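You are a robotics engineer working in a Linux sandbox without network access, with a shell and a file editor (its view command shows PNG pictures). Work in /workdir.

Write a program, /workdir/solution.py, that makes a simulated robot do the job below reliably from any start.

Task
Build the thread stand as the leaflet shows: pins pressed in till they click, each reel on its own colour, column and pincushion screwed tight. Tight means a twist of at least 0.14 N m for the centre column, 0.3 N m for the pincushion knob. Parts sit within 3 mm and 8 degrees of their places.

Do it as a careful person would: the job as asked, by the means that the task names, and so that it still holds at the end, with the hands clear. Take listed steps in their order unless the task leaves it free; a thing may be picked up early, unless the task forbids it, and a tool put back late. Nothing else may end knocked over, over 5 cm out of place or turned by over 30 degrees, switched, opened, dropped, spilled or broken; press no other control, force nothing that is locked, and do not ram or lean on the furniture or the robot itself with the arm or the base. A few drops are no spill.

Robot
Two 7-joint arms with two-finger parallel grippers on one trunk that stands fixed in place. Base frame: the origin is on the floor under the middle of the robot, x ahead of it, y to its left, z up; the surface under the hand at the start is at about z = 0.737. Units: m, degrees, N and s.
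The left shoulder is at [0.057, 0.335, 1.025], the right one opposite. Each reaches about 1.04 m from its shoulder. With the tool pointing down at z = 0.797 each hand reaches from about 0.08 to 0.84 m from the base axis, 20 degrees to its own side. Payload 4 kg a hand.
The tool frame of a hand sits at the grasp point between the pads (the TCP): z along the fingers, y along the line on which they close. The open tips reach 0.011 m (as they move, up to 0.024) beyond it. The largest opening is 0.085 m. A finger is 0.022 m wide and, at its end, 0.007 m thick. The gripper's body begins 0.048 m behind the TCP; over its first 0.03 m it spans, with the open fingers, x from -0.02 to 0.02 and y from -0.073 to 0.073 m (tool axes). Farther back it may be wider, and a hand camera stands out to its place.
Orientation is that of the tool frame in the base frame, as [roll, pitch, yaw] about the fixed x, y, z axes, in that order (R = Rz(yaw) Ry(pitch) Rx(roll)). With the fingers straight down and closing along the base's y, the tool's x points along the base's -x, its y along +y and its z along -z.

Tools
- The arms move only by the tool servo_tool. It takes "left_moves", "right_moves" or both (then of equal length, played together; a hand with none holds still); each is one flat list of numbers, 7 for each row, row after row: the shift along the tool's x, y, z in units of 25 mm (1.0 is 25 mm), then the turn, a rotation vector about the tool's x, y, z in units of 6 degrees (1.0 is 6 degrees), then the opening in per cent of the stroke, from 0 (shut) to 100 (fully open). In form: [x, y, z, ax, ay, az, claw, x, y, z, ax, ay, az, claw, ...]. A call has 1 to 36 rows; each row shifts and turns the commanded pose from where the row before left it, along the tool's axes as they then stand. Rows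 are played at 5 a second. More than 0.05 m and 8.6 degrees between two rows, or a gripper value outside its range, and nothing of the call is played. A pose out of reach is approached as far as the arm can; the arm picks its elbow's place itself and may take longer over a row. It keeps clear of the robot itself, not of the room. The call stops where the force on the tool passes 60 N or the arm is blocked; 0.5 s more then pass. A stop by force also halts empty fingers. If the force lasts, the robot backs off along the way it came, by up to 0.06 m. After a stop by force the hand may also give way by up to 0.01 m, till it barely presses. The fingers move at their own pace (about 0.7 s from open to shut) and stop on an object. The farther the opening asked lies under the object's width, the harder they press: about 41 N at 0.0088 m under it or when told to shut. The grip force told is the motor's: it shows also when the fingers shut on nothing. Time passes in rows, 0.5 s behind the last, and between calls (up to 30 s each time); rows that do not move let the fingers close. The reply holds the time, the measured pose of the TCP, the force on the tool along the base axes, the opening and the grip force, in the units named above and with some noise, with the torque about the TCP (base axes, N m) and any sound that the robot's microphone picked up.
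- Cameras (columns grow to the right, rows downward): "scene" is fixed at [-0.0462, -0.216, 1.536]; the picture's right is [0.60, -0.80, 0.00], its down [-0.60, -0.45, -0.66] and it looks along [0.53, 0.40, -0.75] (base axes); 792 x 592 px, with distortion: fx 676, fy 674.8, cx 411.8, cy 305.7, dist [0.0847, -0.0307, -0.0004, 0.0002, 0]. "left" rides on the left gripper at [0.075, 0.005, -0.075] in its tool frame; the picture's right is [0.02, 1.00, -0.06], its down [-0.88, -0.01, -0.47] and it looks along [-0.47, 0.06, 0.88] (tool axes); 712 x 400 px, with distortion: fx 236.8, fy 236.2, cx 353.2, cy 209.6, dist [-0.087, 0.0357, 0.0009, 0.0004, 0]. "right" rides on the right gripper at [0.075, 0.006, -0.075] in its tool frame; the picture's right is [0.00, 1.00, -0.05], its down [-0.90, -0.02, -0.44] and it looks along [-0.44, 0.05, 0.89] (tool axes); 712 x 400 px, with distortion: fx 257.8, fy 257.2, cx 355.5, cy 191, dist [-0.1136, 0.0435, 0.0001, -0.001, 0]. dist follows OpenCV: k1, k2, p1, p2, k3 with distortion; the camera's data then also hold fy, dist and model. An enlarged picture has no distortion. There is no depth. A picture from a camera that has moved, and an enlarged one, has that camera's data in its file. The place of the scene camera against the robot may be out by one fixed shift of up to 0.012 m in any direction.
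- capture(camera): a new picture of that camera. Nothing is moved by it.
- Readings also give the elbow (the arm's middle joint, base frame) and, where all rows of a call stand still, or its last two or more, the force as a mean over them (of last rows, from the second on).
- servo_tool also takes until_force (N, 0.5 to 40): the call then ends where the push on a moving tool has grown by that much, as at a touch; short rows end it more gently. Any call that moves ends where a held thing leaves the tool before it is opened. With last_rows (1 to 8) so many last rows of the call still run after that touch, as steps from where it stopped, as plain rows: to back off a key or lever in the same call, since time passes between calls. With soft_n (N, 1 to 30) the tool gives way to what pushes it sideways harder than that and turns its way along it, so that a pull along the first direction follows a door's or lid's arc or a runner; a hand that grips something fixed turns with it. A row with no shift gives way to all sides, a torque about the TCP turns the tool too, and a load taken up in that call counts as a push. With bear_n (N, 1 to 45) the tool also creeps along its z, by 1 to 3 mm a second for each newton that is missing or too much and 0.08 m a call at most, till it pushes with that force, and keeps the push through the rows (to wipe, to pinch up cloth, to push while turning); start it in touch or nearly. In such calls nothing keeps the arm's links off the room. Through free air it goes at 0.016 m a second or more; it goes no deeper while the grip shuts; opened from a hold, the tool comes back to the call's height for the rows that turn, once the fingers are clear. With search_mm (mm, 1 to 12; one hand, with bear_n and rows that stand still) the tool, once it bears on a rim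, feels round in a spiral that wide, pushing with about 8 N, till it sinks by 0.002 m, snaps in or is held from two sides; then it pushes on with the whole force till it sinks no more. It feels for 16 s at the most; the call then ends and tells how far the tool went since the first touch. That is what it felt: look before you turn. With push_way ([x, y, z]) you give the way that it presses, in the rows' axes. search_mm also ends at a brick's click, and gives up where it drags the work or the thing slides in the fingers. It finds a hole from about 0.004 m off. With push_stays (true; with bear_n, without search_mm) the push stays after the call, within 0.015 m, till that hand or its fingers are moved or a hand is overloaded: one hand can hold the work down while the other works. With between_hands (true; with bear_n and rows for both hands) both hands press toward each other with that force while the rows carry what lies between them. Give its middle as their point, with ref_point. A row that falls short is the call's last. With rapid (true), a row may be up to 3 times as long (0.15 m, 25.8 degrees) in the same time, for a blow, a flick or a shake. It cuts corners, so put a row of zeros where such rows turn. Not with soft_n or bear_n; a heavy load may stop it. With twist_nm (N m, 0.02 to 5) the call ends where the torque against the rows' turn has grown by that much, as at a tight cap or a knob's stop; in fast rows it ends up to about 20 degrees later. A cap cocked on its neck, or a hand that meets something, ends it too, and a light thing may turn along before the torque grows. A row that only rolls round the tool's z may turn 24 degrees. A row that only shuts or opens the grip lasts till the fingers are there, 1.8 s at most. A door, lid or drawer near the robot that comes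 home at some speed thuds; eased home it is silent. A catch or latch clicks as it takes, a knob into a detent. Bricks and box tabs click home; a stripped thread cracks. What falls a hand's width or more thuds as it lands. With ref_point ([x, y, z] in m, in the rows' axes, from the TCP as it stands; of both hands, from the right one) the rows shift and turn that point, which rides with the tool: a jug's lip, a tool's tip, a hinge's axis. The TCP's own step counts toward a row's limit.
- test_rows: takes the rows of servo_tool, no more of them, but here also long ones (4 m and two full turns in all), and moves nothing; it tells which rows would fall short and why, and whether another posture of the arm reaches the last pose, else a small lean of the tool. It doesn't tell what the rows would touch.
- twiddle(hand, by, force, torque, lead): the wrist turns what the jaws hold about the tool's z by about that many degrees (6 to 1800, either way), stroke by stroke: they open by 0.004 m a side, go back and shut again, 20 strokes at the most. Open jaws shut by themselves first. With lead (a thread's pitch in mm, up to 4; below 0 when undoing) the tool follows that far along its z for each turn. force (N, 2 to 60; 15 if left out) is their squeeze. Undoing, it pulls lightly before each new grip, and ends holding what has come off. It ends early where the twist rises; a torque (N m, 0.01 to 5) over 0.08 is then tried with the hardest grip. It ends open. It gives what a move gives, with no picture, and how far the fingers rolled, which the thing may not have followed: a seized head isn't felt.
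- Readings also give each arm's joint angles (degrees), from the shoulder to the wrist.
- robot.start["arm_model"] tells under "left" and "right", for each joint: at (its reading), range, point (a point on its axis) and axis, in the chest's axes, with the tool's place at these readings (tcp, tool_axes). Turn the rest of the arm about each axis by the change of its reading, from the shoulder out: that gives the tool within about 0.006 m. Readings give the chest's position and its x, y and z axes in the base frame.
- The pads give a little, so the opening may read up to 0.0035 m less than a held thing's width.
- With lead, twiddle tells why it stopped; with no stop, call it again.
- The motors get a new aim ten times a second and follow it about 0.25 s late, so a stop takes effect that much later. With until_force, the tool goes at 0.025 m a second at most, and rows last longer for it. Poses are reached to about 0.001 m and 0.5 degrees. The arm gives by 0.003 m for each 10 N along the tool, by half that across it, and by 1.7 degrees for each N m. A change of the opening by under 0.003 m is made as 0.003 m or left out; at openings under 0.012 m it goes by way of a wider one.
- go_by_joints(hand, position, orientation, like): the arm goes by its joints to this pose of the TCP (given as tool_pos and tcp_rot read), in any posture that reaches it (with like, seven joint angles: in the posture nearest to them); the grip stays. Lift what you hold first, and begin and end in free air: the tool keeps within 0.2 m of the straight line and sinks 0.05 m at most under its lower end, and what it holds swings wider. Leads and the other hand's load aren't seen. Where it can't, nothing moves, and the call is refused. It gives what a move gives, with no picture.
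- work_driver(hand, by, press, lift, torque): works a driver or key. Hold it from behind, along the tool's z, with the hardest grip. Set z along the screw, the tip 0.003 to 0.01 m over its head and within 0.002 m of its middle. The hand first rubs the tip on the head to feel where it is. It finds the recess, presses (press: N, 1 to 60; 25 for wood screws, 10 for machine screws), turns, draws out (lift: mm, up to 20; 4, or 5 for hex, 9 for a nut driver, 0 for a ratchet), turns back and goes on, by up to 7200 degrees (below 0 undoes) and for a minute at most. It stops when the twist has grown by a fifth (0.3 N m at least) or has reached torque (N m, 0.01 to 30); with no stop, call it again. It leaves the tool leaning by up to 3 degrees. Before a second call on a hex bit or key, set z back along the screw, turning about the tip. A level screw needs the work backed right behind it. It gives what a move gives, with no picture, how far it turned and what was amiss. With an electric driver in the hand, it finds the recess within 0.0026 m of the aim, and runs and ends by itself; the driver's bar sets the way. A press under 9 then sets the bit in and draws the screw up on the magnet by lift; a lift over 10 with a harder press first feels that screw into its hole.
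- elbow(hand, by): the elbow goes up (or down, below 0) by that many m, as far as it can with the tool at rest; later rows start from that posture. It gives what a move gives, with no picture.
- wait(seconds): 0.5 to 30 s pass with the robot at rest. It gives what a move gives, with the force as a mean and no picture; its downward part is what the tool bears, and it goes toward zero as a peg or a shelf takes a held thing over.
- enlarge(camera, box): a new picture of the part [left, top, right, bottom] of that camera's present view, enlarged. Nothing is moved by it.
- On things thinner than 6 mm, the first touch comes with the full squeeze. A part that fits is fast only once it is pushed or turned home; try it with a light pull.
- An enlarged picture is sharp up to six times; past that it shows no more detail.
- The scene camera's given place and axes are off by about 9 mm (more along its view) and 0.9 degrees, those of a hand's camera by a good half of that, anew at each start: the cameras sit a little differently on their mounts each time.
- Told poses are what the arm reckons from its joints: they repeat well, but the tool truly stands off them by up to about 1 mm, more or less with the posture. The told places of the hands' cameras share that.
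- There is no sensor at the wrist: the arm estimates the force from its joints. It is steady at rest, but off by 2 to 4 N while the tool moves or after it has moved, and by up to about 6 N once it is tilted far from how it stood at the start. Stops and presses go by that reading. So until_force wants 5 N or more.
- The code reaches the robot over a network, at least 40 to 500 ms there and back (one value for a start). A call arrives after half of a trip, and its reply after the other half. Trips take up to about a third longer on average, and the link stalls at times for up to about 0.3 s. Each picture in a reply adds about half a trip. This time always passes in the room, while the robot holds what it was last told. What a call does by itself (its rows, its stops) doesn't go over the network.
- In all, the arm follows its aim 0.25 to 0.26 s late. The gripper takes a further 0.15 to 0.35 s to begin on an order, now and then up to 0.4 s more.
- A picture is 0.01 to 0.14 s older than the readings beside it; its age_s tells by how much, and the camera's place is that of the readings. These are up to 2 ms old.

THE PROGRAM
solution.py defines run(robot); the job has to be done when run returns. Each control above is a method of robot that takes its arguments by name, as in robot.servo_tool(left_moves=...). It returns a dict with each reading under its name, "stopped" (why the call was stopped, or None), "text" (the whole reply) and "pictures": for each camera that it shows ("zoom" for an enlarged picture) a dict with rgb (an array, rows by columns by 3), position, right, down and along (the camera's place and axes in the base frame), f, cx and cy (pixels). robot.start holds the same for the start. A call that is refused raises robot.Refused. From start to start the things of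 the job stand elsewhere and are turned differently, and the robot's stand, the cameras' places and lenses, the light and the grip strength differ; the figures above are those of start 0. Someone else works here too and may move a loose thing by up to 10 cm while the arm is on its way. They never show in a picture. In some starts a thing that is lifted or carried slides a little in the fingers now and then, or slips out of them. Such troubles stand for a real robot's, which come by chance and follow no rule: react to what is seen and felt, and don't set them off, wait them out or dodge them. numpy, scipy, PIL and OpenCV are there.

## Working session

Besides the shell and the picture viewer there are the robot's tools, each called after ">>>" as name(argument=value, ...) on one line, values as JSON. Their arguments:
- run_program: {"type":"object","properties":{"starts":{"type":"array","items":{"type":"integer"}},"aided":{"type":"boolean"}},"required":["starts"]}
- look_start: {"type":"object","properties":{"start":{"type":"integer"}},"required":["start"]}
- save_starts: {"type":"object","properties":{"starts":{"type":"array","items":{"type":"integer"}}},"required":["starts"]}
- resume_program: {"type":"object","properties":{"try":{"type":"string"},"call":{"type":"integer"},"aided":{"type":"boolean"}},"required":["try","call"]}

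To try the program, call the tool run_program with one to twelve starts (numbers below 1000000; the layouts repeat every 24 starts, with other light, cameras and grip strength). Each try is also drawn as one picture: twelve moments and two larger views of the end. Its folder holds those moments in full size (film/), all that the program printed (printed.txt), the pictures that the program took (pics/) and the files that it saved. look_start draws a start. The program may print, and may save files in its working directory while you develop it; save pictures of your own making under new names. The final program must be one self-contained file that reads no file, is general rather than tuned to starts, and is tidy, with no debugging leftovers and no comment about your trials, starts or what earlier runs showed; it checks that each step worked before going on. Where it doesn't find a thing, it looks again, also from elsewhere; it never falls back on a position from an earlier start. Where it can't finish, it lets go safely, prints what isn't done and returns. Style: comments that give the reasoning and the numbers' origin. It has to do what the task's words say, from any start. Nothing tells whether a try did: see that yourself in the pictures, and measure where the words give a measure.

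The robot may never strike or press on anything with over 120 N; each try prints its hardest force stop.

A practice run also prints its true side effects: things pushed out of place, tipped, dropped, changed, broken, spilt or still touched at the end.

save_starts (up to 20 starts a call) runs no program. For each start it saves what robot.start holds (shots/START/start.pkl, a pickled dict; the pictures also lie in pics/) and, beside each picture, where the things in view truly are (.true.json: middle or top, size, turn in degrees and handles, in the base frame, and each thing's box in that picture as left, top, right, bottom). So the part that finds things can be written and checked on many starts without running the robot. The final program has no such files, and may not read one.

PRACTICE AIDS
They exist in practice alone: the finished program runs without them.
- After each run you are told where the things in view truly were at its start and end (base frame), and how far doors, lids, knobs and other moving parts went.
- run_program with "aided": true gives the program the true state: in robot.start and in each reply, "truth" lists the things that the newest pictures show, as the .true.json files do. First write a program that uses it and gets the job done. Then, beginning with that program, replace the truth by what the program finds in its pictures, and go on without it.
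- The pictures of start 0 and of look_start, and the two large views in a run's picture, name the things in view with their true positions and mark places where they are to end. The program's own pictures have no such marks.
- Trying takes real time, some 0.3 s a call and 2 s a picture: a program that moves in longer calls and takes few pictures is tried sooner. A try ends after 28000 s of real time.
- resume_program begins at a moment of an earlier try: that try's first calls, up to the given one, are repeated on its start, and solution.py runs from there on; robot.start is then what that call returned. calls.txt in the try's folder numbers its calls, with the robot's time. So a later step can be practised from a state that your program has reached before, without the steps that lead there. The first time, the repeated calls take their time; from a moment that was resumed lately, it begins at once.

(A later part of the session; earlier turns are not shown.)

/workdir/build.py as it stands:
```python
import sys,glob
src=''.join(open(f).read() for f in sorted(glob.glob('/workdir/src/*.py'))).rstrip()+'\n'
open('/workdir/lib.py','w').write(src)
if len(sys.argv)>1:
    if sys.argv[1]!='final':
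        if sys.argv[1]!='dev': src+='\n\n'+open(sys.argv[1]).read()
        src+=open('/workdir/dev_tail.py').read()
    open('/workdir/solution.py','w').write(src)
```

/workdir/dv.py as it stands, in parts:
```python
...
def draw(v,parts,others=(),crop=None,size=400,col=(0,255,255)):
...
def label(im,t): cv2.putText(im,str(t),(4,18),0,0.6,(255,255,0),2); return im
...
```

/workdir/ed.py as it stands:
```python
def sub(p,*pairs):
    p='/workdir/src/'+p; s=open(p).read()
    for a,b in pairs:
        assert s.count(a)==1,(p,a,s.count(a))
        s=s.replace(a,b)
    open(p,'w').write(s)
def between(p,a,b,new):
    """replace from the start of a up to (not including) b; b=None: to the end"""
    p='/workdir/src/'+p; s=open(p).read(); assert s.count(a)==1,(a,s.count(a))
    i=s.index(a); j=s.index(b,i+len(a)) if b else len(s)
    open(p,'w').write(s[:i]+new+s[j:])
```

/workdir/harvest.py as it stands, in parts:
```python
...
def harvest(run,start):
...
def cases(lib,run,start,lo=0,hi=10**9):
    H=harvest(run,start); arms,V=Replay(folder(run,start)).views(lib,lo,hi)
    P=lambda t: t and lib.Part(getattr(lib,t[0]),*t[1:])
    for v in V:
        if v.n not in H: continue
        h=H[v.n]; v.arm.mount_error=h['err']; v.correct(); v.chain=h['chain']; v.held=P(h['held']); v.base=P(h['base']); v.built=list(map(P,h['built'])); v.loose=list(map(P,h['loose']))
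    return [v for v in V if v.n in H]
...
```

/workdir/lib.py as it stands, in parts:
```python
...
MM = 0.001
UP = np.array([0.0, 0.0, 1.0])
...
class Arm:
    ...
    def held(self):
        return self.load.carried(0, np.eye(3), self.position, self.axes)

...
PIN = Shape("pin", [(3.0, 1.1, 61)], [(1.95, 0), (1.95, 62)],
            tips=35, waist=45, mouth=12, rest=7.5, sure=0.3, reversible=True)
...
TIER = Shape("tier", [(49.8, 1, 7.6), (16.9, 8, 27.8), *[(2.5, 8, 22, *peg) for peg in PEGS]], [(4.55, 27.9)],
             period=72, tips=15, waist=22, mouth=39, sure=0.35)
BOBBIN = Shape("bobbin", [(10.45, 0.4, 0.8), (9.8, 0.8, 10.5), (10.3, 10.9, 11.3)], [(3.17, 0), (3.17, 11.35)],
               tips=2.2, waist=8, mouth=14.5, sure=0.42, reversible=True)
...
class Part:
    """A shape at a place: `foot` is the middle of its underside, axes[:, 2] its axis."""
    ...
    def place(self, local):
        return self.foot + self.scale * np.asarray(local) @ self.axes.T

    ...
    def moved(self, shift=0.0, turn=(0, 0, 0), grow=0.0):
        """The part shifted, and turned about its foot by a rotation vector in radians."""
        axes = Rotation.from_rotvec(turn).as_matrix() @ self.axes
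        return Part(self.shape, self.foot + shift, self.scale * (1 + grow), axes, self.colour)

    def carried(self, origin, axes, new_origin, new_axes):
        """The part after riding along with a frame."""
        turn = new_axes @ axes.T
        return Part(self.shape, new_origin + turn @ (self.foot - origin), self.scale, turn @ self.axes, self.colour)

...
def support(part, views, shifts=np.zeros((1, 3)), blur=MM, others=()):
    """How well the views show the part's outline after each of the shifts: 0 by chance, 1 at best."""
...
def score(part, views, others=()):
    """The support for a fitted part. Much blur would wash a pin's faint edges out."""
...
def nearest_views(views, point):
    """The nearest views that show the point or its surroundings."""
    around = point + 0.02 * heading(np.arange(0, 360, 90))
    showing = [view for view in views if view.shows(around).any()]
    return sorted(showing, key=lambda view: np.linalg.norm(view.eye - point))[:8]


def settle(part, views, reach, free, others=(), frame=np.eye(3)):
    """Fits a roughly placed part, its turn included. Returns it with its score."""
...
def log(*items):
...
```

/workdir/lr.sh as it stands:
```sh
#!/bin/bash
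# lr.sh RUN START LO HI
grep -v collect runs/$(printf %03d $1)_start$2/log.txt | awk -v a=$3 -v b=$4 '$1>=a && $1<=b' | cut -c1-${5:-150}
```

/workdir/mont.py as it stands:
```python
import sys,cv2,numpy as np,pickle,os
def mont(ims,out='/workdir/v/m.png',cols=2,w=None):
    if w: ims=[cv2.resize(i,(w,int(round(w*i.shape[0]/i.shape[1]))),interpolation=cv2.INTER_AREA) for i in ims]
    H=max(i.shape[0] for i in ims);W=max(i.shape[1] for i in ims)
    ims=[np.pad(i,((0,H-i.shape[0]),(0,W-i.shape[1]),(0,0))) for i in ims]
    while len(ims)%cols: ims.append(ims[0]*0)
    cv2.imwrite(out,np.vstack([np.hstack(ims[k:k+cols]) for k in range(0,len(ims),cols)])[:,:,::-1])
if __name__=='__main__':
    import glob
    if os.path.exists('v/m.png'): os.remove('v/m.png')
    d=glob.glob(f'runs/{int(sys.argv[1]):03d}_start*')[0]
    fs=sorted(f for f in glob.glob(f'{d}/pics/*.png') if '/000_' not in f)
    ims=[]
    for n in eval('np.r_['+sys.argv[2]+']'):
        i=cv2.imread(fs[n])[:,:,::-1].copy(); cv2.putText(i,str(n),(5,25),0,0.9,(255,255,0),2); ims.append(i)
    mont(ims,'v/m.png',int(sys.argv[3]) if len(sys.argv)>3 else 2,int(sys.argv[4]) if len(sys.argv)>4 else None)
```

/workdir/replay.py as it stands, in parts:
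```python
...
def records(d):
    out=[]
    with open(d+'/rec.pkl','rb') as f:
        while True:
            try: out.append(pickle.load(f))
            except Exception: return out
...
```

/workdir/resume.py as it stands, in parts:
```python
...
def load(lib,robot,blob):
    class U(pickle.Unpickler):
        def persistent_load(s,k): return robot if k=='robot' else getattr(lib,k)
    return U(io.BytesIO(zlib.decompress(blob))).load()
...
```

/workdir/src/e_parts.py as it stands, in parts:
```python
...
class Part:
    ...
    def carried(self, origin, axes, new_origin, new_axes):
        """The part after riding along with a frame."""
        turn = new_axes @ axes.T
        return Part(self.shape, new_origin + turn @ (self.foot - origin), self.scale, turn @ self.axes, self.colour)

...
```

```bash
cd /workdir && for s in 15 22 5 11; do grep " base base" runs/026_start$s/log.txt | head -5 | cut -c1-90; echo; done; cat hv.py harvest.py t14.py dv.py
```

```text
64 base base (529.5 171.4 740.4) s0.955 tilt0.0 178 0.639 [3.58 24.8 48.5 107 213 277]
111 base base (530.0 171.7 740.6) s0.955 tilt0.0 178 0.772 [2.82 23.8 47.7 113 211 270]
217 base base (529.8 171.7 740.2) s0.955 tilt0.0 178 0.581 [3.94 25 48.4 109 212 274]
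874 base base (529.6 171.9 740.9) s0.955 tilt0.0 178 0.52 [7.91 24.4 47.4 103 206 276]
932 base base (529.1 172.1 742.0) s0.955 tilt0.0 178 0.493 [5.76 22.6 47.1 97.2 207 282]

62 base base (558.0 137.3 754.1) s0.958 tilt0.0 -131 0.752 [4.19 24.1 45.8 110 228 280]
132 base base (558.5 137.6 753.8) s0.958 tilt0.0 -134 0.803 [3.62 22.1 41.2 113 225 285]
742 base base (558.3 141.5 754.5) s0.958 tilt0.0 -130 0.399 [8.07 22.1 31.8 26.6 359 289]
798 base base (558.4 137.6 753.8) s0.958 tilt0.0 -134 0.596 [5.43 23 42 97.3 231 287]
854 base base (558.6 139.2 754.4) s0.958 tilt0.0 -133 0.501 [4.83 23.5 38.3 59.7 243 281]

62 base base (569.2 124.7 752.3) s0.958 tilt0.0 173 0.749 [1.27 20.7 41.1 106 226 279]
135 base base (569.5 124.8 752.3) s0.958 tilt0.0 168 0.782 [1.26 20.9 39.4 102 225 283]
392 base base (569.3 125.2 752.4) s0.958 tilt0.0 167 0.697 [1.51 20.9 40.3 102 226 281]
865 base base (569.0 125.3 752.1) s0.958 tilt0.0 169 0.564 [3.52 19.9 36.4 82.2 234 309]

64 base base (401.4 88.6 745.8) s0.940 tilt0.0 -112 0.773 [4 25.8 48.5 113 216 276]
121 base base (402.2 88.7 745.9) s0.940 tilt0.0 -113 0.799 [3.81 24 45.7 113 217 274]
368 base base (401.5 89.2 745.7) s0.940 tilt0.0 -113 0.696 [4.05 25.4 46.9 110 217 276]
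690 base base (401.4 89.2 745.4) s0.940 tilt0.0 -113 0.605 [4.79 23.1 45.8 106 217 282]
908 base base (401.9 88.4 745.8) s0.940 tilt0.0 -114 0.717 [3.77 22.4 44.7 105 217 274]

"""python3 hv.py RUN START LASTCALL: harvest only up to a call"""
import sys,replay,harvest
n=int(sys.argv[3]); old=replay.records
def records(d): return old(d)[:n+1]
class R(replay.Replay):
    def __init__(s,d): super().__init__(d); s.R=s.R[:n+1]
harvest.Replay=R
harvest.harvest(sys.argv[1],sys.argv[2])
"""harvest(run,start): for each enlarge call: caller, job's parts at that time (plain data)"""
import sys,gc,io,os,pickle,types,numpy as np
from replay import *
def harvest(run,start):
    d=folder(run,start); f=d+'/harvest.pkl'
    if not os.path.exists(f):
        m=types.ModuleType('old'); exec(compile(open(d+'/solution.py').read(),'old','exec'),m.__dict__)
        R=Replay(d); m._LOG['file']=io.StringIO(); out={}; look=m.Arm.look
        names={v:k for k,v in m.__dict__.items() if type(v) is m.Shape}
        P=lambda p: p and (names[p.shape],p.foot,p.scale,p.axes,p.colour)
        def spy(arm,*a):
            fr=sys._getframe(1); chain=[]; job=None
            while fr:
                chain.append(fr.f_code.co_name)
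                job=job or next((o for o in fr.f_locals.values() if type(o) is m.Job),None)
                fr=fr.f_back
            v=look(arm,*a)
            out[R.n]=dict(chain=chain[:3],held=P(arm.held) if arm.load else None,base=P(job.base),built=[P(p) for p in job.built],loose=[P(p) for p in job.loose],err=arm.mount_error)
            return v
        m.Arm.look=spy
        try: m._run(R)
        except (Diverged,Exception) as e: print('ended',repr(e))
        pickle.dump(out,open(f,'wb'))
    return pickle.load(open(f,'rb'))
def cases(lib,run,start,lo=0,hi=10**9):
    H=harvest(run,start); arms,V=Replay(folder(run,start)).views(lib,lo,hi)
    P=lambda t: t and lib.Part(getattr(lib,t[0]),*t[1:])
    for v in V:
        if v.n not in H: continue
        h=H[v.n]; v.arm.mount_error=h['err']; v.correct(); v.chain=h['chain']; v.held=P(h['held']); v.base=P(h['base']); v.built=list(map(P,h['built'])); v.loose=list(map(P,h['loose']))
    return [v for v in V if v.n in H]
if __name__=='__main__':
    for s in sys.argv[2:]: harvest(sys.argv[1],s)
from dv import *
from harvest import cases
import sys,io
for run,st,lo in eval(sys.argv[1]):
  out=[]; prev=None
  for v in cases(lib,run,st,lo):
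    if v.chain[0]!='sight_stand' or not any(p.shape is TIER for p in v.built): continue
    J=Job.__new__(Job); J.base,J.built,J.loose=v.base,v.built,v.loose; lib._LOG['file']=f=io.StringIO()
    k=sum(p.shape is BOBBIN for p in v.built); t0=J.fitted(TIER)
    new=[v.held] if v.held else [J.seat(BOBBIN,k)] if v.chain[1]=='attempt' else []
    try: J.remeasure(t0,[v],*new)
    except Failure as e: print(e)
    t=J.fitted(TIER); g=fit(t,[v],MM,(1,1,0,0,0,1,0),[*J.near(t),*new]); peg=np.r_[PEGS[min(k,4)],22]*MM
    T={x['name']:x['yaw'] for x in v.truth}
    out.append(f"{v.n}{v.chain[1][0]} {wrap(t.turn-J.base.turn):.1f}/{wrap(T.get('bobbin tier',np.nan)-T.get('thread stand base',np.nan),72):.0f} s{f.getvalue().split()[-1][:4]} d{apart(t.place(peg),g.place(peg))*1e3:.1f}")
  print(st,' | '.join(out))
import lib,numpy as np,cv2,pickle,time,types
from lib import *
from replay import *
from mont import mont
def draw(v,parts,others=(),crop=None,size=400,col=(0,255,255)):
    if not isinstance(parts,(list,tuple)): parts=[parts]
    im=v.rgb.copy(); im[v.free==0]=im[v.free==0]*0.8+np.array([30,0,0]); k=1; o=np.zeros(2)
    if crop:
        c=v.project(parts[0].middle); h=crop/v.pixel_size(parts[0].middle); k=size/2/h; o=c-h
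        im=cv2.warpAffine(im,np.array([[k,0,-o[0]*k],[0,k,-o[1]*k]]),(size,size),flags=cv2.INTER_CUBIC)
    for p in parts:
        for u in (v.project(p.outline(v.eye,others)[0])-o)*k:
            if abs(u).max()<5000: cv2.circle(im,tuple(np.round(u*16).astype(int)),14,col,-1,cv2.LINE_AA,4)
    return im
def label(im,t): cv2.putText(im,str(t),(4,18),0,0.6,(255,255,0),2); return im
def oldviews(path):
    X=pickle.load(open('/workdir/cal0.pkl','rb')); out=[]
    for p in pickle.load(open(path,'rb')):
        if p['hand']=='scene': continue
        a=types.SimpleNamespace(position=p['pose'][0],axes=p['pose'][1],gap=0.085,mount_error=X[p['hand']][:6])
        v=View(a,p); v.tag=p['tag']; out.append(v)
    return out
def desc(p): return f'{p.shape.name} {np.round(p.foot*1e3,1)} s{p.scale:.3f} tilt {p.tilt:.1f} turn {p.turn:.0f}'
import os
if os.path.exists('/workdir/v/m.png'): os.remove('/workdir/v/m.png')
```

```bash
cd /workdir && export OMP_NUM_THREADS=1 && (python3 hv.py 26 15 992; python3 hv.py 26 5 2000) & (cd /workdir; export OMP_NUM_THREADS=1; python3 hv.py 26 22 942; python3 hv.py 26 11 2000); wait; cd /workdir; cat > /tmp/a.py <<'EOF'
from dv import *
from harvest import cases
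ims=[]
for st,ns in ((15,(753,808,816)),(22,(626,633,680))):
    for n in ns:
        v=cases(lib,26,st,n,n)[0]
        t=[p for p in v.built if p.shape in (TIER,BOBBIN)]
        ims.append(label(draw(v,t,[*t,*([v.held] if v.held else [])],crop=0.06,size=520),f'{st} {n}'))
mont(ims,cols=3)
EOF
PYTHONPATH=. python3 /tmp/a.py
```

```text
ended Diverged('call 993: servo_tool vs None')
ended Diverged('call 943: servo_tool vs None')Traceback (most recent call last):
  File "/tmp/a.py", line 1, in <module>
    from dv import *
  File "/workdir/dv.py", line 1, in <module>
    import lib,numpy as np,cv2,pickle,time,types
  File "/workdir/lib.py", line 15, in <module>
    import cv2
ModuleNotFoundError: No module named 'cv2'
```

View /workdir/v/m.png

```text
The path /workdir/v/m.png does not exist. Please provide a valid path.
```

```bash
cd /workdir && cp /tmp/a.py a.py && python3 a.py
```

```text
Traceback (most recent call last):
  File "/workdir/a.py", line 6, in <module>
    v=cases(lib,26,st,n,n)[0]
      ~~~~~~~~~~~~~~~~~~~~^^^
IndexError: list index out of range
```

View /workdir/v/m.png

```text
The path /workdir/v/m.png does not exist. Please provide a valid path.
```

```bash
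cd /workdir && cat replay.py; python3 -c "
import pickle
print(sorted(pickle.load(open('runs/026_start15/harvest.pkl','rb')))[-80:])"
```

```text
import pickle,glob,cv2,numpy as np
np.set_printoptions(precision=4,suppress=True,linewidth=170)
def folder(run,start='*'): return sorted(glob.glob(f'/workdir/runs/{int(run):03d}_start{start}'))[0]
def records(d):
    out=[]
    with open(d+'/rec.pkl','rb') as f:
        while True:
            try: out.append(pickle.load(f))
            except Exception: return out
class Diverged(BaseException): pass
class Replay:
    class Refused(Exception): pass
    def __init__(s,d):
        s.d=d; s.R=records(d); s.start=s.R[0][2]; s.n=0
        fs=sorted(glob.glob(d+'/pics/*.png'),key=lambda f:int(f.split('/')[-1].split('_')[0]))
        idx=[i for i,r in enumerate(s.R) if i and isinstance(r[2],dict) and r[2]['pictures']]
        s.files=dict(zip(idx,fs[len(fs)-len(idx):]))
    def reply(s,i):
        r=dict(s.R[i][2])
        r['pictures']={n:dict(p,rgb=cv2.imread(s.files[i])[:,:,::-1].copy()) for n,p in r['pictures'].items()}
        return r
    def __getattr__(s,name):
        def call(**k):
            s.n+=1
            if s.n>=len(s.R) or s.R[s.n][0]!=name: raise Diverged(f'call {s.n}: {name} vs {s.R[s.n][0] if s.n<len(s.R) else None}')
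            if isinstance(s.R[s.n][2],str): raise s.Refused(s.R[s.n][2])
            return s.reply(s.n)
        return call
    def views(s,lib,lo=0,hi=10**9):
        arms={h:lib.Arm(s,h) for h in ('left','right')}; out=[]
        for i,(name,k,r) in enumerate(s.R[:hi]):
            if isinstance(r,str): continue
            if 'left_tool_pos' in r:
                for a in arms.values(): a.read(r)
            if name=='enlarge' and i>=lo:
                v=lib.View(arms[k['camera']],s.reply(i)['pictures']['zoom']); v.n=i; v.truth=r.get('truth'); out.append(v)
        return arms,out
[781, 790, 793, 796, 804, 807, 808, 816, 825, 827, 829, 831, 833, 835, 837, 839, 841, 843, 845, 847, 852, 854, 856, 858, 860, 862, 864, 866, 868, 870, 872, 874, 883, 885, 887, 889, 891, 893, 895, 897, 899, 901, 903, 905, 910, 912, 914, 916, 918, 920, 922, 924, 926, 928, 930, 932, 941, 943, 945, 947, 949, 951, 953, 955, 957, 959, 961, 963, 968, 970, 972, 974, 976, 978, 980, 982, 984, 986, 988, 990]
```

```bash
cd /workdir && sed -i 's/st,n,n)/st,n,n+1)/' a.py && python3 a.py
```

```text
(no output)
```

View /workdir/v/m.png

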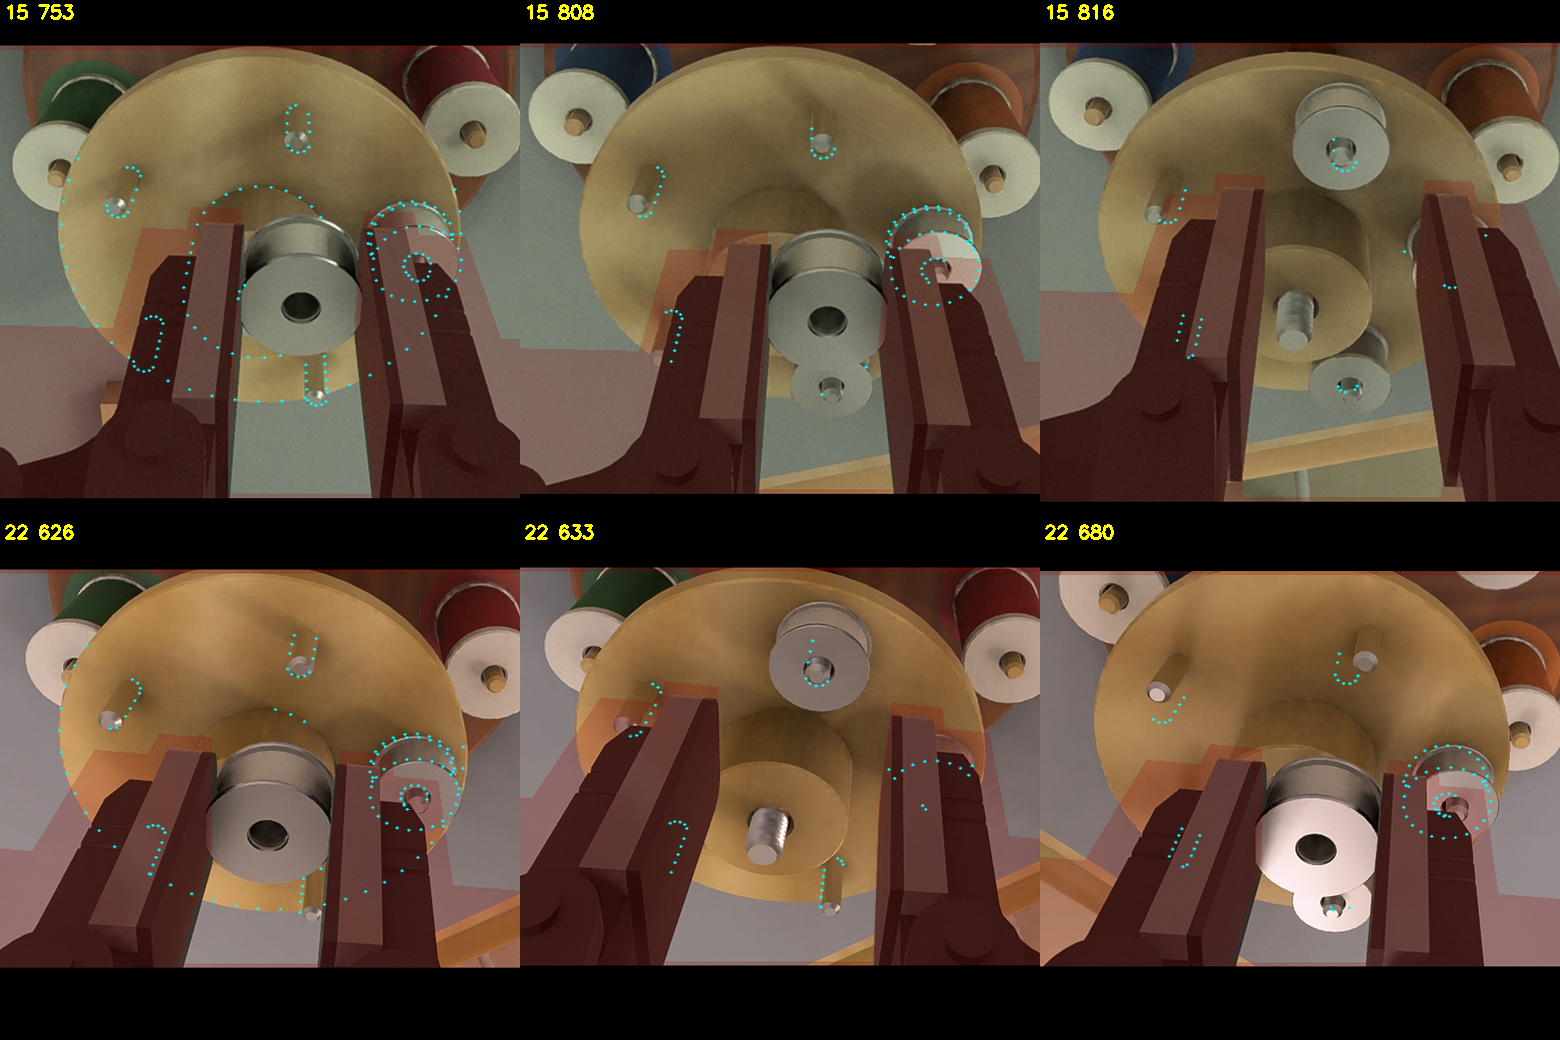

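```bash
cd /workdir && python3 -c "
import pickle,numpy as np
for s in (15,22,5,11):
  H=pickle.load(open(f'runs/026_start{s}/harvest.pkl','rb'))
  print(s,[(n,float('%.1g'%abs(h['built'][-1][3]@h['built'][-1][3].T-np.eye(3)).max()),float('%.1g'%max(abs(p[3]@p[3].T-np.eye(3)).max() for p in h['built']))) for n,h in H.items() if h['chain'][0]=='sight_stand' and h['built']][::4])"
```

```text
15 [(133, 2e-16, 2e-16), (275, 2e-14, 2e-14), (341, 5e-14, 6e-14), (404, 4e-12, 4e-12), (463, 3e-10, 3e-10), (522, 3e-08, 3e-08), (601, 2e-06, 2e-06), (705, 0.0002, 0.0002), (760, 0.009, 0.01)]
22 [(154, 7e-16, 7e-16), (218, 6e-14, 6e-14), (281, 5e-12, 5e-12), (344, 4e-10, 4e-10), (404, 3e-08, 3e-08), (488, 3e-06, 3e-06), (572, 0.0002, 0.0002), (626, 0.0, 0.02)]
5 [(157, 4e-16, 4e-16), (210, 3e-14, 4e-14), (263, 3e-12, 3e-12), (334, 2e-10, 2e-10), (453, 9e-15, 1e-09), (512, 7e-13, 1e-09), (570, 6e-11, 1e-09), (654, 5e-09, 5e-09), (710, 3e-07, 4e-07), (768, 2e-05, 3e-05)]
11 [(145, 4e-16, 4e-16), (209, 2e-14, 2e-14), (271, 2e-12, 2e-12), (389, 3e-10, 3e-10), (475, 2e-14, 3e-10), (532, 2e-12, 3e-10), (612, 2e-10, 5e-10), (745, 8e-15, 1e-09), (799, 4e-13, 1e-09), (857, 3e-11, 1e-09)]
```

```bash
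cd /workdir && python3 - <<'EOF'
from ed import *
sub('e_parts.py',("turn = new_axes @ axes.T","turn = new_axes @ np.linalg.inv(axes)       # with the transpose, rounding errors would triple each time"))
EOF
./lr.sh 26 11 280 392 130; echo; ./lr.sh 26 15 111 280 130; echo; ./lr.sh 26 5 330 402; grep "collect pin" runs/026_start5/log.txt | awk '$NF>0.3'
```

```text
280   sight (-0.1 0.1 0.0) -0.0261 0.877
280   seated (0.0 0.0 3.6) 0 0.431
280 STEP pin 5
288 inspect pin (502.9 414.3 745.6) s0.941 tilt0.0 0.777 (0.1 -0.1 0.2) [0.746 0.754 0.82]
288 pick left -13 210 0 0
294   gap -4.46e-05 (-0.2 0.4 -0.3) 
296   load (-0.1 0.0 -0.0) [0.743 0.744] (-0.0 0.0 -0.1) 0.0763
300   load (-0.3 -0.1 -0.0) [0.712 0.723] (-0.0 -0.0 -0.5) -0.17
301   sight (-0.0 0.3 0.0) -0.0025 0.844
305   down (0.7 -0.1 4.8) stopped in row 8 (le 
306   press (-1.8 0.3 40.9) [0.1 -0.6 16.3]  snap
310   sight (-0.3 -0.2 0.0) 0.0181 0.843
310   seated (0.0 0.1 4.7) 0 0.398
310 TROUBLE the pin is not in its place
310 RECOVER pin 5
368 base base (401.5 89.2 745.7) s0.940 tilt0.0 -113 0.696 [4.05 25.4 46.9 110 217 276]
368   seated (-0.0 -0.1 0.4) 0.1 0.417
368 STEP pin 5
379 inspect pin (342.2 82.0 756.7) s0.941 tilt2.6 0.757 (0.5 0.4 -0.6) [0.785 0.746 0.74]
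379 pick left -13.2 190 0 0
385   gap -4.57e-05 (0.4 -0.2 0.3) 
386   down (-0.4 0.4 -0.1)  snap
389   sight (-0.5 0.2 0.0) -0.0369 0.839
389   seated (-0.0 0.1 -0.3) 0 0.712
389 STEP reel 0

111 base base (530.0 171.7 740.6) s0.955 tilt0.0 178 0.772 [2.82 23.8 47.7 113 211 270]
111   seated (0.1 -0.1 -1.0) 0 0.486
111 STEP pin 0
120 inspect pin (617.1 364.6 739.1) s0.954 tilt0.0 0.515 (1.2 -0.1 0.1) [0.545 0.469 0.543]
120 pick left -12 220 0 0
126   gap -0.000123 (0.3 0.1 0.4) 
128   load (0.3 -0.4 -0.0) [0.724 0.731] (0.1 -0.4 0.5) 0.433
132   load (-0.5 0.1 0.0) [0.643 0.655] (0.0 0.0 -0.4) 0.287
133   sight (-0.7 -0.3 0.0) -0.132 0.811
137   down (-0.2 -0.0 10.0) stopped in row 6 (le 
138   feel (-0.2 -0.9 8.7)  
142   load SLID (-0.0 0.3 0.0) [0.39 0.543] (1.1 0.3 9.5) 0.115
143   sight (0.1 -0.0 0.0) -0.0354 0.811
147   down (-0.2 0.0 0.5)  
148   press (-0.0 -0.1 41.6) [1.5 3.1 28.2]  
155   press (-6.1 2.8 -20.2) [-0.8 1.2 -0.6]  
158   sight (-0.0 -0.0 0.0) 0.0222 0.734
158   seated (-0.0 -0.1 0.0) 0 0.07
158 TROUBLE the pin is not in its place
158 RECOVER pin 0
217 base base (529.8 171.7 740.2) s0.955 tilt0.0 178 0.581 [3.94 25 48.4 109 212 274]
217   seated (-0.1 -0.0 -3.6) 0 -0.0246
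217 STEP pin 0
229 inspect pin (439.6 172.1 764.6) s0.953 tilt90.6 0.752 (1.0 1.2 0.5) [0.704 0.764 0.787]
229 pick left 5.14 -164 -35 54.4
235   gap -0.000121 (0.3 -0.1 0.2) 
236 aside (395.3 160.1 789.6) 240 54.6
240   load (-0.9 0.5 -0.0) [0.72 0.642] (2.6 0.8 1.7) 4.07
253 inspect pin (384.4 141.1 739.5) s0.955 tilt0.0 0.749 (1.3 1.2 -0.9) [0.717 0.744 0.779]
253 pick left -13.3 180 0 0
259   gap -0.000127 (0.5 -0.2 -0.1) 
261   load (0.3 -0.4 -0.0) [0.685 0.685] (0.0 -0.3 0.4) 0.259
265   load (-0.3 -0.2 -0.0) [0.686 0.691] (0.0 -0.2 -0.3) 0.139
266   sight (-0.0 -0.2 0.0) -0.146 0.816
270   down (0.4 -0.2 5.2) stopped in row 9 (le 
271   press (-1.1 -0.1 41.9) [2.3 1.2 17.5]  snap
275   sight (0.1 -0.1 0.0) -0.0429 0.806
275   seated (-0.1 -0.0 -1.9) 0 0.673
275 STEP pin 1

331   press (-2.6 -1.0 -2.5) [-1.6 -1.3 28.6]  snap
334   sight (0.1 -0.4 0.0) -0.0282 0.859
334   seated (-0.1 0.2 -0.6) 0 0.742
334 STEP pin 5
334 TROUBLE no hand can get at the pin
334 RECOVER pin 5
392 base base (569.3 125.2 752.4) s0.958 tilt0.0 167 0.697 [1.51 20.9 40.3 102 226 281]
392   seated (-0.4 -0.2 -2.8) -0 -0.0199
392 STEP pin 5
62 collect pincushion (349.5 -192.2 750.6) s0.958 tilt0.8 0.668
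62 collect pincushion (522.7 253.9 757.1) s0.958 tilt6.1 0.439
62 collect pincushion (574.7 423.4 756.7) s0.958 tilt7.8 0.42
62 collect pincushion (618.5 485.6 757.1) s0.958 tilt6.8 0.39
62 collect pin (549.2 727.0 743.8) s0.958 tilt1.1 0.608
62 collect pin (700.5 281.6 752.2) s0.958 tilt0.3 0.482
62 collect pin (678.2 344.6 752.2) s0.958 tilt0.5 0.478
62 collect pin (678.2 265.3 752.4) s0.958 tilt0.3 0.436
62 collect pin (709.7 457.7 752.3) s0.958 tilt0.8 0.431
62 collect pin (707.8 376.6 752.4) s0.958 tilt0.4 0.424
62 collect pin (697.0 416.8 752.4) s0.958 tilt0.1 0.407
392 collect pincushion (349.5 -192.1 750.5) s0.958 tilt0.7 0.67
392 collect pin (697.0 416.6 753.2) s0.958 tilt0.2 0.407
```

```bash
cd /workdir && ./lr.sh 26 5 135 335 130 | grep -v "pick\|gap\|seated\|inspect"; cat > a.py <<'EOF'
from dv import *
from harvest import cases
ims=[]
for st,ns in ((15,(132,142,143)),):
    for n in ns:
        v=cases(lib,26,st,n,n+1)[0]
        ims.append(label(draw(v,v.held,crop=0.035,size=500),f'{st} {n}'))
V=cases(lib,26,5,0,63); p=Part(PIN,[.5492,.727,.7438],.958)
for v in nearest_views(V,p.middle)[:3]: ims.append(label(draw(v,p,crop=0.1,size=500),f'{v.n} {score(p,[v]):.2f}'))
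print(len(nearest_views(V,p.middle)))
mont(ims,cols=3)
EOF
python3 build.py; python3 a.py
```

```text
135 base base (569.5 124.8 752.3) s0.958 tilt0.0 168 0.782 [1.26 20.9 39.4 102 225 283]
135 STEP pin 0
152   load (0.1 0.2 0.0) [0.627 0.622] (0.0 0.2 0.2) 0.193
156   load (-0.1 -0.0 0.0) [0.712 0.712] (0.0 -0.0 -0.2) 0.0603
157   sight (0.4 -0.2 0.0) -0.00127 0.826
161   down (0.0 0.1 9.3) stopped in row 7 (le 
162   feel (0.1 0.1 7.7)  
166   load (-0.4 -0.2 0.0) [0.669 0.684] (0.0 -0.2 -0.5) 0.11
167   sight (-0.6 0.8 0.0) -0.618 0.851
171   down (-0.0 -0.1 9.1) stopped in row 7 (le 
172   feel (0.5 -0.3 7.4)  
173   press (0.7 0.1 42.5) [-2.6 0.7 27.2]  snap
177   sight (-0.1 -0.1 0.0) 0.0271 0.822
177 STEP pin 1
195   load (0.2 -0.3 0.0) [0.537 0.537] (-0.0 -0.3 0.3) 0.0845
199   load (0.1 -0.2 -0.0) [0.642 0.643] (0.0 -0.2 0.1) 0.112
200   sight (0.1 0.3 0.0) 0.0251 0.844
204   down (-0.2 -0.2 9.6) stopped in row 7 (le 
205   feel (-0.1 -0.5 8.0)  
209   load (-0.2 0.1 -0.0) [0.67 0.677] (0.0 0.1 -0.3) 0.11
210   sight (-0.4 0.3 0.0) -0.199 0.84
214   down (-0.3 -0.3 9.4) stopped in row 7 (le 
215   feel (0.3 0.1 7.8)  
219   load (-0.5 0.0 -0.0) [0.627 0.692] (0.0 -0.0 -0.2) 0.306
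220   sight (0.1 -0.2 0.0) 0.01 0.847
224   down (0.5 0.6 9.0) stopped in row 7 (le 
225   feel (0.5 0.5 7.2)  
226   press (-0.6 0.9 41.7) [0.8 -0.4 25.6]  snap
230   sight (-0.0 -0.1 0.0) 0.0278 0.835
230 STEP pin 2
248   load (0.1 -0.1 0.0) [0.605 0.605] (0.0 -0.1 0.3) 0.214
252   load (0.4 -0.3 -0.0) [0.617 0.619] (0.0 -0.2 0.8) 0.354
253   sight (0.1 0.2 0.0) -0.0431 0.893
257   down (0.3 -0.3 9.8) stopped in row 7 (le 
258   feel (0.3 -0.3 5.5)  
259   press (-1.2 -0.1 43.1) [0.8 2.7 28.5]  snap
263   sight (0.2 -0.2 0.0) -0.00479 0.887
263 STEP pin 3
281   load (-0.6 -0.4 0.0) [0.694 0.709] (0.0 -0.4 -0.4) 0.314
285   load (-0.4 -0.2 0.0) [0.634 0.656] (0.1 -0.3 -0.0) 0.464
286   sight (-0.4 0.2 0.0) -0.00279 0.889
290   down (-0.0 0.4 10.5) stopped in row 7 (le 
291   feel (-0.7 -0.1 5.3)  
292   press (-1.6 -0.3 42.0) [-3.8 1.6 29.9]  snap
296   sight (0.0 -0.1 0.0) -0.0225 0.858
296 STEP pin 4
313   load (-0.2 0.0 -0.0) [0.703 0.7] (-0.0 0.0 -0.2) 0.0547
317   load (0.2 -0.2 0.0) [0.685 0.685] (0.0 -0.2 0.3) 0.0612
318   sight (0.0 -0.1 0.0) -0.0302 0.865
322   down (0.0 0.3 9.7) stopped in row 7 (le 
323   feel (-0.1 -0.3 7.5)  
324   press (-1.9 0.6 46.9) [1.2 0.7 30.6]  
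331   press (-2.6 -1.0 -2.5) [-1.6 -1.3 28.6]  snap
334   sight (0.1 -0.4 0.0) -0.0282 0.859
334 STEP pin 5
334 TROUBLE no hand can get at the pin
334 RECOVER pin 5
3
```

View /workdir/v/m.png

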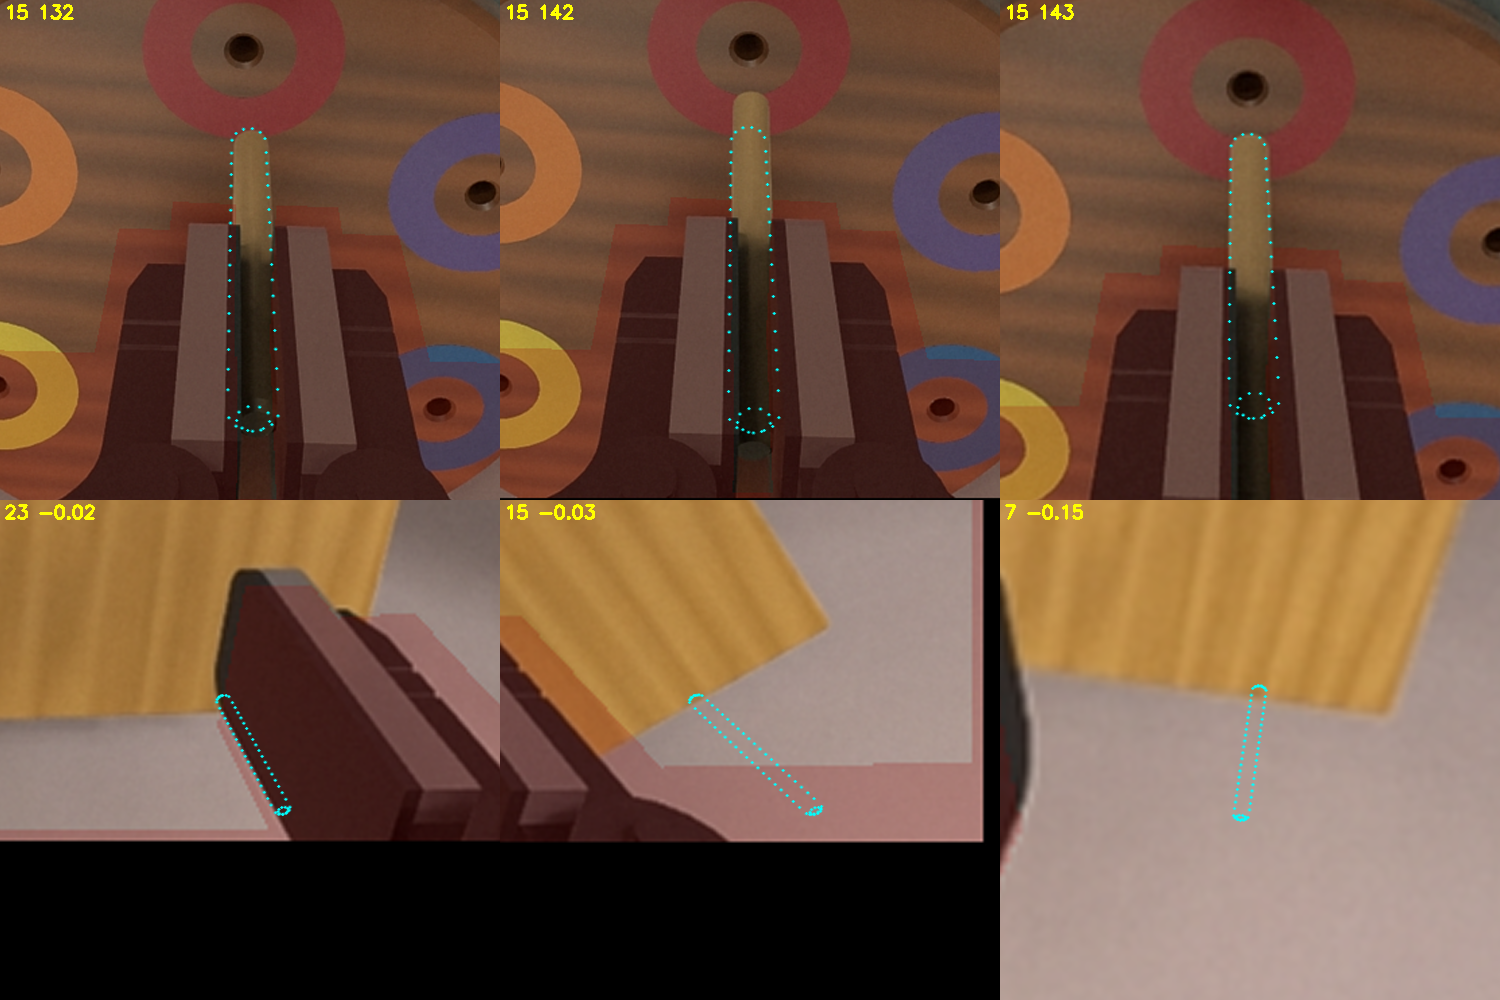

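```bash
cd /workdir && cat > a.py <<'EOF'
import glob,re
from replay import *
for d in sorted(glob.glob('runs/019_*')+glob.glob('runs/020_*')+glob.glob('runs/026_*')):
    R=records(d); step=''; out=[]
    for l in open(d+'/log.txt'):
        w=l.split()
        if w[1]=='STEP': step=w[2]; out.append('|')if step=='pin' else 0
        if step=='pin':
            if w[1] in('down','feel'):
                x,y,z=map(float,re.search(r'\((.*?)\)',l)[1].split()); r=R[int(w[0])][2]
                out.append(f"{w[1][0]}{z}"+('s' if w[1]=='feel' and r['stopped'] else ''))
            if w[1]=='press': out.append('P!' if 'snap' in l else 'P')
    print(d[5:],' '.join(out))
R=records('runs/026_start5'); print(R[162][2]['text'][:600]); print([R[i][2]['time'] for i in (161,162,204,205)])
R=records('runs/026_start15'); print(R[138][2]['text'][:400]); print([R[i][2]['time'] for i in (137,138)])
EOF
python3 a.py; cat > b.py <<'EOF'
from dv import *
from harvest import cases
for run,st,n in ((26,15,132),(26,15,142),(26,15,390),(26,15,394)):
    v=cases(lib,run,st,n,n+1)[0]; held=v.held if n!=394 else keep.carried(*kf,v.tcp,v.tool); keep=held; kf=v.tcp,v.tool; views=[v]; A=v.tool
    aside, down = np.mgrid[-4:5, -2:int(min(held.height, 0.035) / MM)].reshape(2, -1, 1) * MM
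    shifts = aside * np.cross(A[:, 1], UP) - down * UP
    waist=held.place(held.shape.waist * UP); out=[]
    for a in range(-10,11,2):
        p=held.carried(waist, np.eye(3), waist, Rotation.from_rotvec(np.radians(a)*A[:, 1]).as_matrix())
        m=support(p,views,shifts,0.5*MM)-12*abs(aside[:,0]); j=m.argmax()
        f,s=settle(p.moved(shifts[j]),views,0.0015,(0.1,1,2,0.1,0.3,2,0),frame=A)
        out.append(f'{a}:{down[j,0]*1e3:.0f}/{m[j]:.2f}/{s:.2f}')
    print(n,' '.join(out))
EOF
python3 b.py
```

```text
019_start13 | d11.0 f0.1s | d11.4 f0.2s | d5.7 P! | d6.5 P! | d7.5 P! | | d9.6 f-1.1s
019_start15 | | d9.7 f1.1s P P | | | | | |
019_start22 | d5.0 P! | d10.4 f-0.8s | d6.0 P! | d10.2 f-0.1s | d10.1 f-0.2s | | | | | |
019_start8 | d5.5 P! | d4.8 P! | d5.3 P! | d4.2 P! | d9.6 f-1.0s | d10.0 f-0.6s
020_start11 | | d10.5 f-1.4s | d4.6 P P | d10.2 f-1.8s | d4.1 P! | d4.5 P! | d4.6 P!
020_start15 | d9.3 f3.2s P P | | | | d13.0 f12.3 d0.2 P P |
020_start22 | d6.6 P! | d6.1 P! | d10.5 f0.2s | | d5.0 P! | d5.0 P! | d10.3 f-0.0s
020_start5 | d11.2 f6.0s P P | | d0.8 | | d10.6 f4.7 P! | d9.1 f4.9 P! | d8.5 f4.7 P P | d0.7 P P | | | |
026_start11 | d5.2 P! | d4.6 P! | d10.2 f4.6s P! | d3.7 P! | d4.8 P! | d4.8 P! | d-0.1
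026_start15 | d10.0 f8.7 d0.5 P P | d5.2 P! | d9.9 f4.2s P! | d9.7 f3.9s P! | d9.1 f2.7s P! | d6.3 P! | d4.9 P!
026_start22 | d5.4 P! | d5.7 P! | d10.3 f4.9s P! | d5.4 P! | d5.3 P! | d11.9 f5.7s P!
026_start5 | d9.3 f7.7 d9.1 f7.4 P! | d9.6 f8.0 d9.4 f7.8 d9.0 f7.2 P! | d9.8 f5.5 P! | d10.5 f5.3 P! | d9.7 f7.5 P P! | | d8.7 f5.0 P!
time: 419.4
left_tool_pos: [0.5096, 0.1378, 0.8296]
left_tcp_rot: [-179.3, 0.9, 174.2]
left_wrist_force: [0.3, -2.1, 8.1]
left_mean force: [-0.62, 0.71, 7.58]
left_torque: [-0.37, -0.49, 0.02]
left_finger_gap: 0.0054
left_grasp_force: 63.3
left_joint angles: [1.9, 42.9, -33.8, 95.4, 29.4, 49.7, 138.2]
left_elbow: [0.344, 0.327, 1.3349]
right_tool_pos: [0.439, -0.334, 1.0327]
right_tcp_rot: [-179.9, 0.0, 0.0]
right_wrist_force: [0.5, 2.4, -2.0]
right_mean force: [1.03, 2.78, -2.27]
right_torque: [-0.28, 0.14, -0.03]
right_finger_gap: 0.0313
right_grasp_force: 0.1
right_joint angles: [6.1, 10.7,
[402.3, 419.4, 493.8, 510.9]
time: 400.1
left_tool_pos: [0.4666, 0.1726, 0.8189]
left_tcp_rot: [180.0, 1.4, -178.8]
left_wrist_force: [2.2, 3.4, 4.5]
left_mean force: [-0.92, 0.69, 7.77]
left_torque: [-0.34, -0.33, -0.02]
left_finger_gap: 0.0056
left_grasp_force: 38.6
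left_joint angles: [-1.4, 39.0, -34.0, 107.0, 32.4, 42.6, 127.9]
left_elbow: [0.3221, 0.3431, 1.354]
right_tool_pos: [0.4398, -0.3344, 1.0201]
right_tcp_rot: [-
[382.6, 400.1]
132 -10:4/0.35/0.57 -8:6/0.36/0.58 -6:5/0.36/0.58 -4:-2/0.38/0.60 -2:0/0.39/0.59 0:-1/0.41/0.66 2:-2/0.38/0.51 4:-2/0.35/0.56 6:-2/0.32/0.51 8:-2/0.30/0.54 10:-2/0.26/0.37
142 -10:29/0.39/0.37 -8:23/0.38/0.46 -6:12/0.39/0.54 -4:18/0.40/0.49 -2:13/0.41/0.51 0:11/0.42/0.53 2:10/0.41/0.53 4:7/0.40/0.58 6:4/0.41/0.56 8:-2/0.43/0.64 10:0/0.45/0.62
390 -10:27/0.46/0.69 -8:28/0.42/0.58 -6:12/0.41/0.62 -4:13/0.42/0.65 -2:14/0.45/0.63 0:14/0.47/0.76 2:10/0.42/0.63 4:15/0.40/0.64 6:15/0.39/0.63 8:16/0.37/0.56 10:16/0.35/0.54
394 -10:26/0.50/0.67 -8:11/0.47/0.61 -6:11/0.48/0.65 -4:12/0.49/0.68 -2:13/0.52/0.73 0:13/0.52/0.81 2:9/0.46/0.67 4:7/0.43/0.61 6:6/0.42/0.63 8:3/0.40/0.62 10:3/0.38/0.62
```

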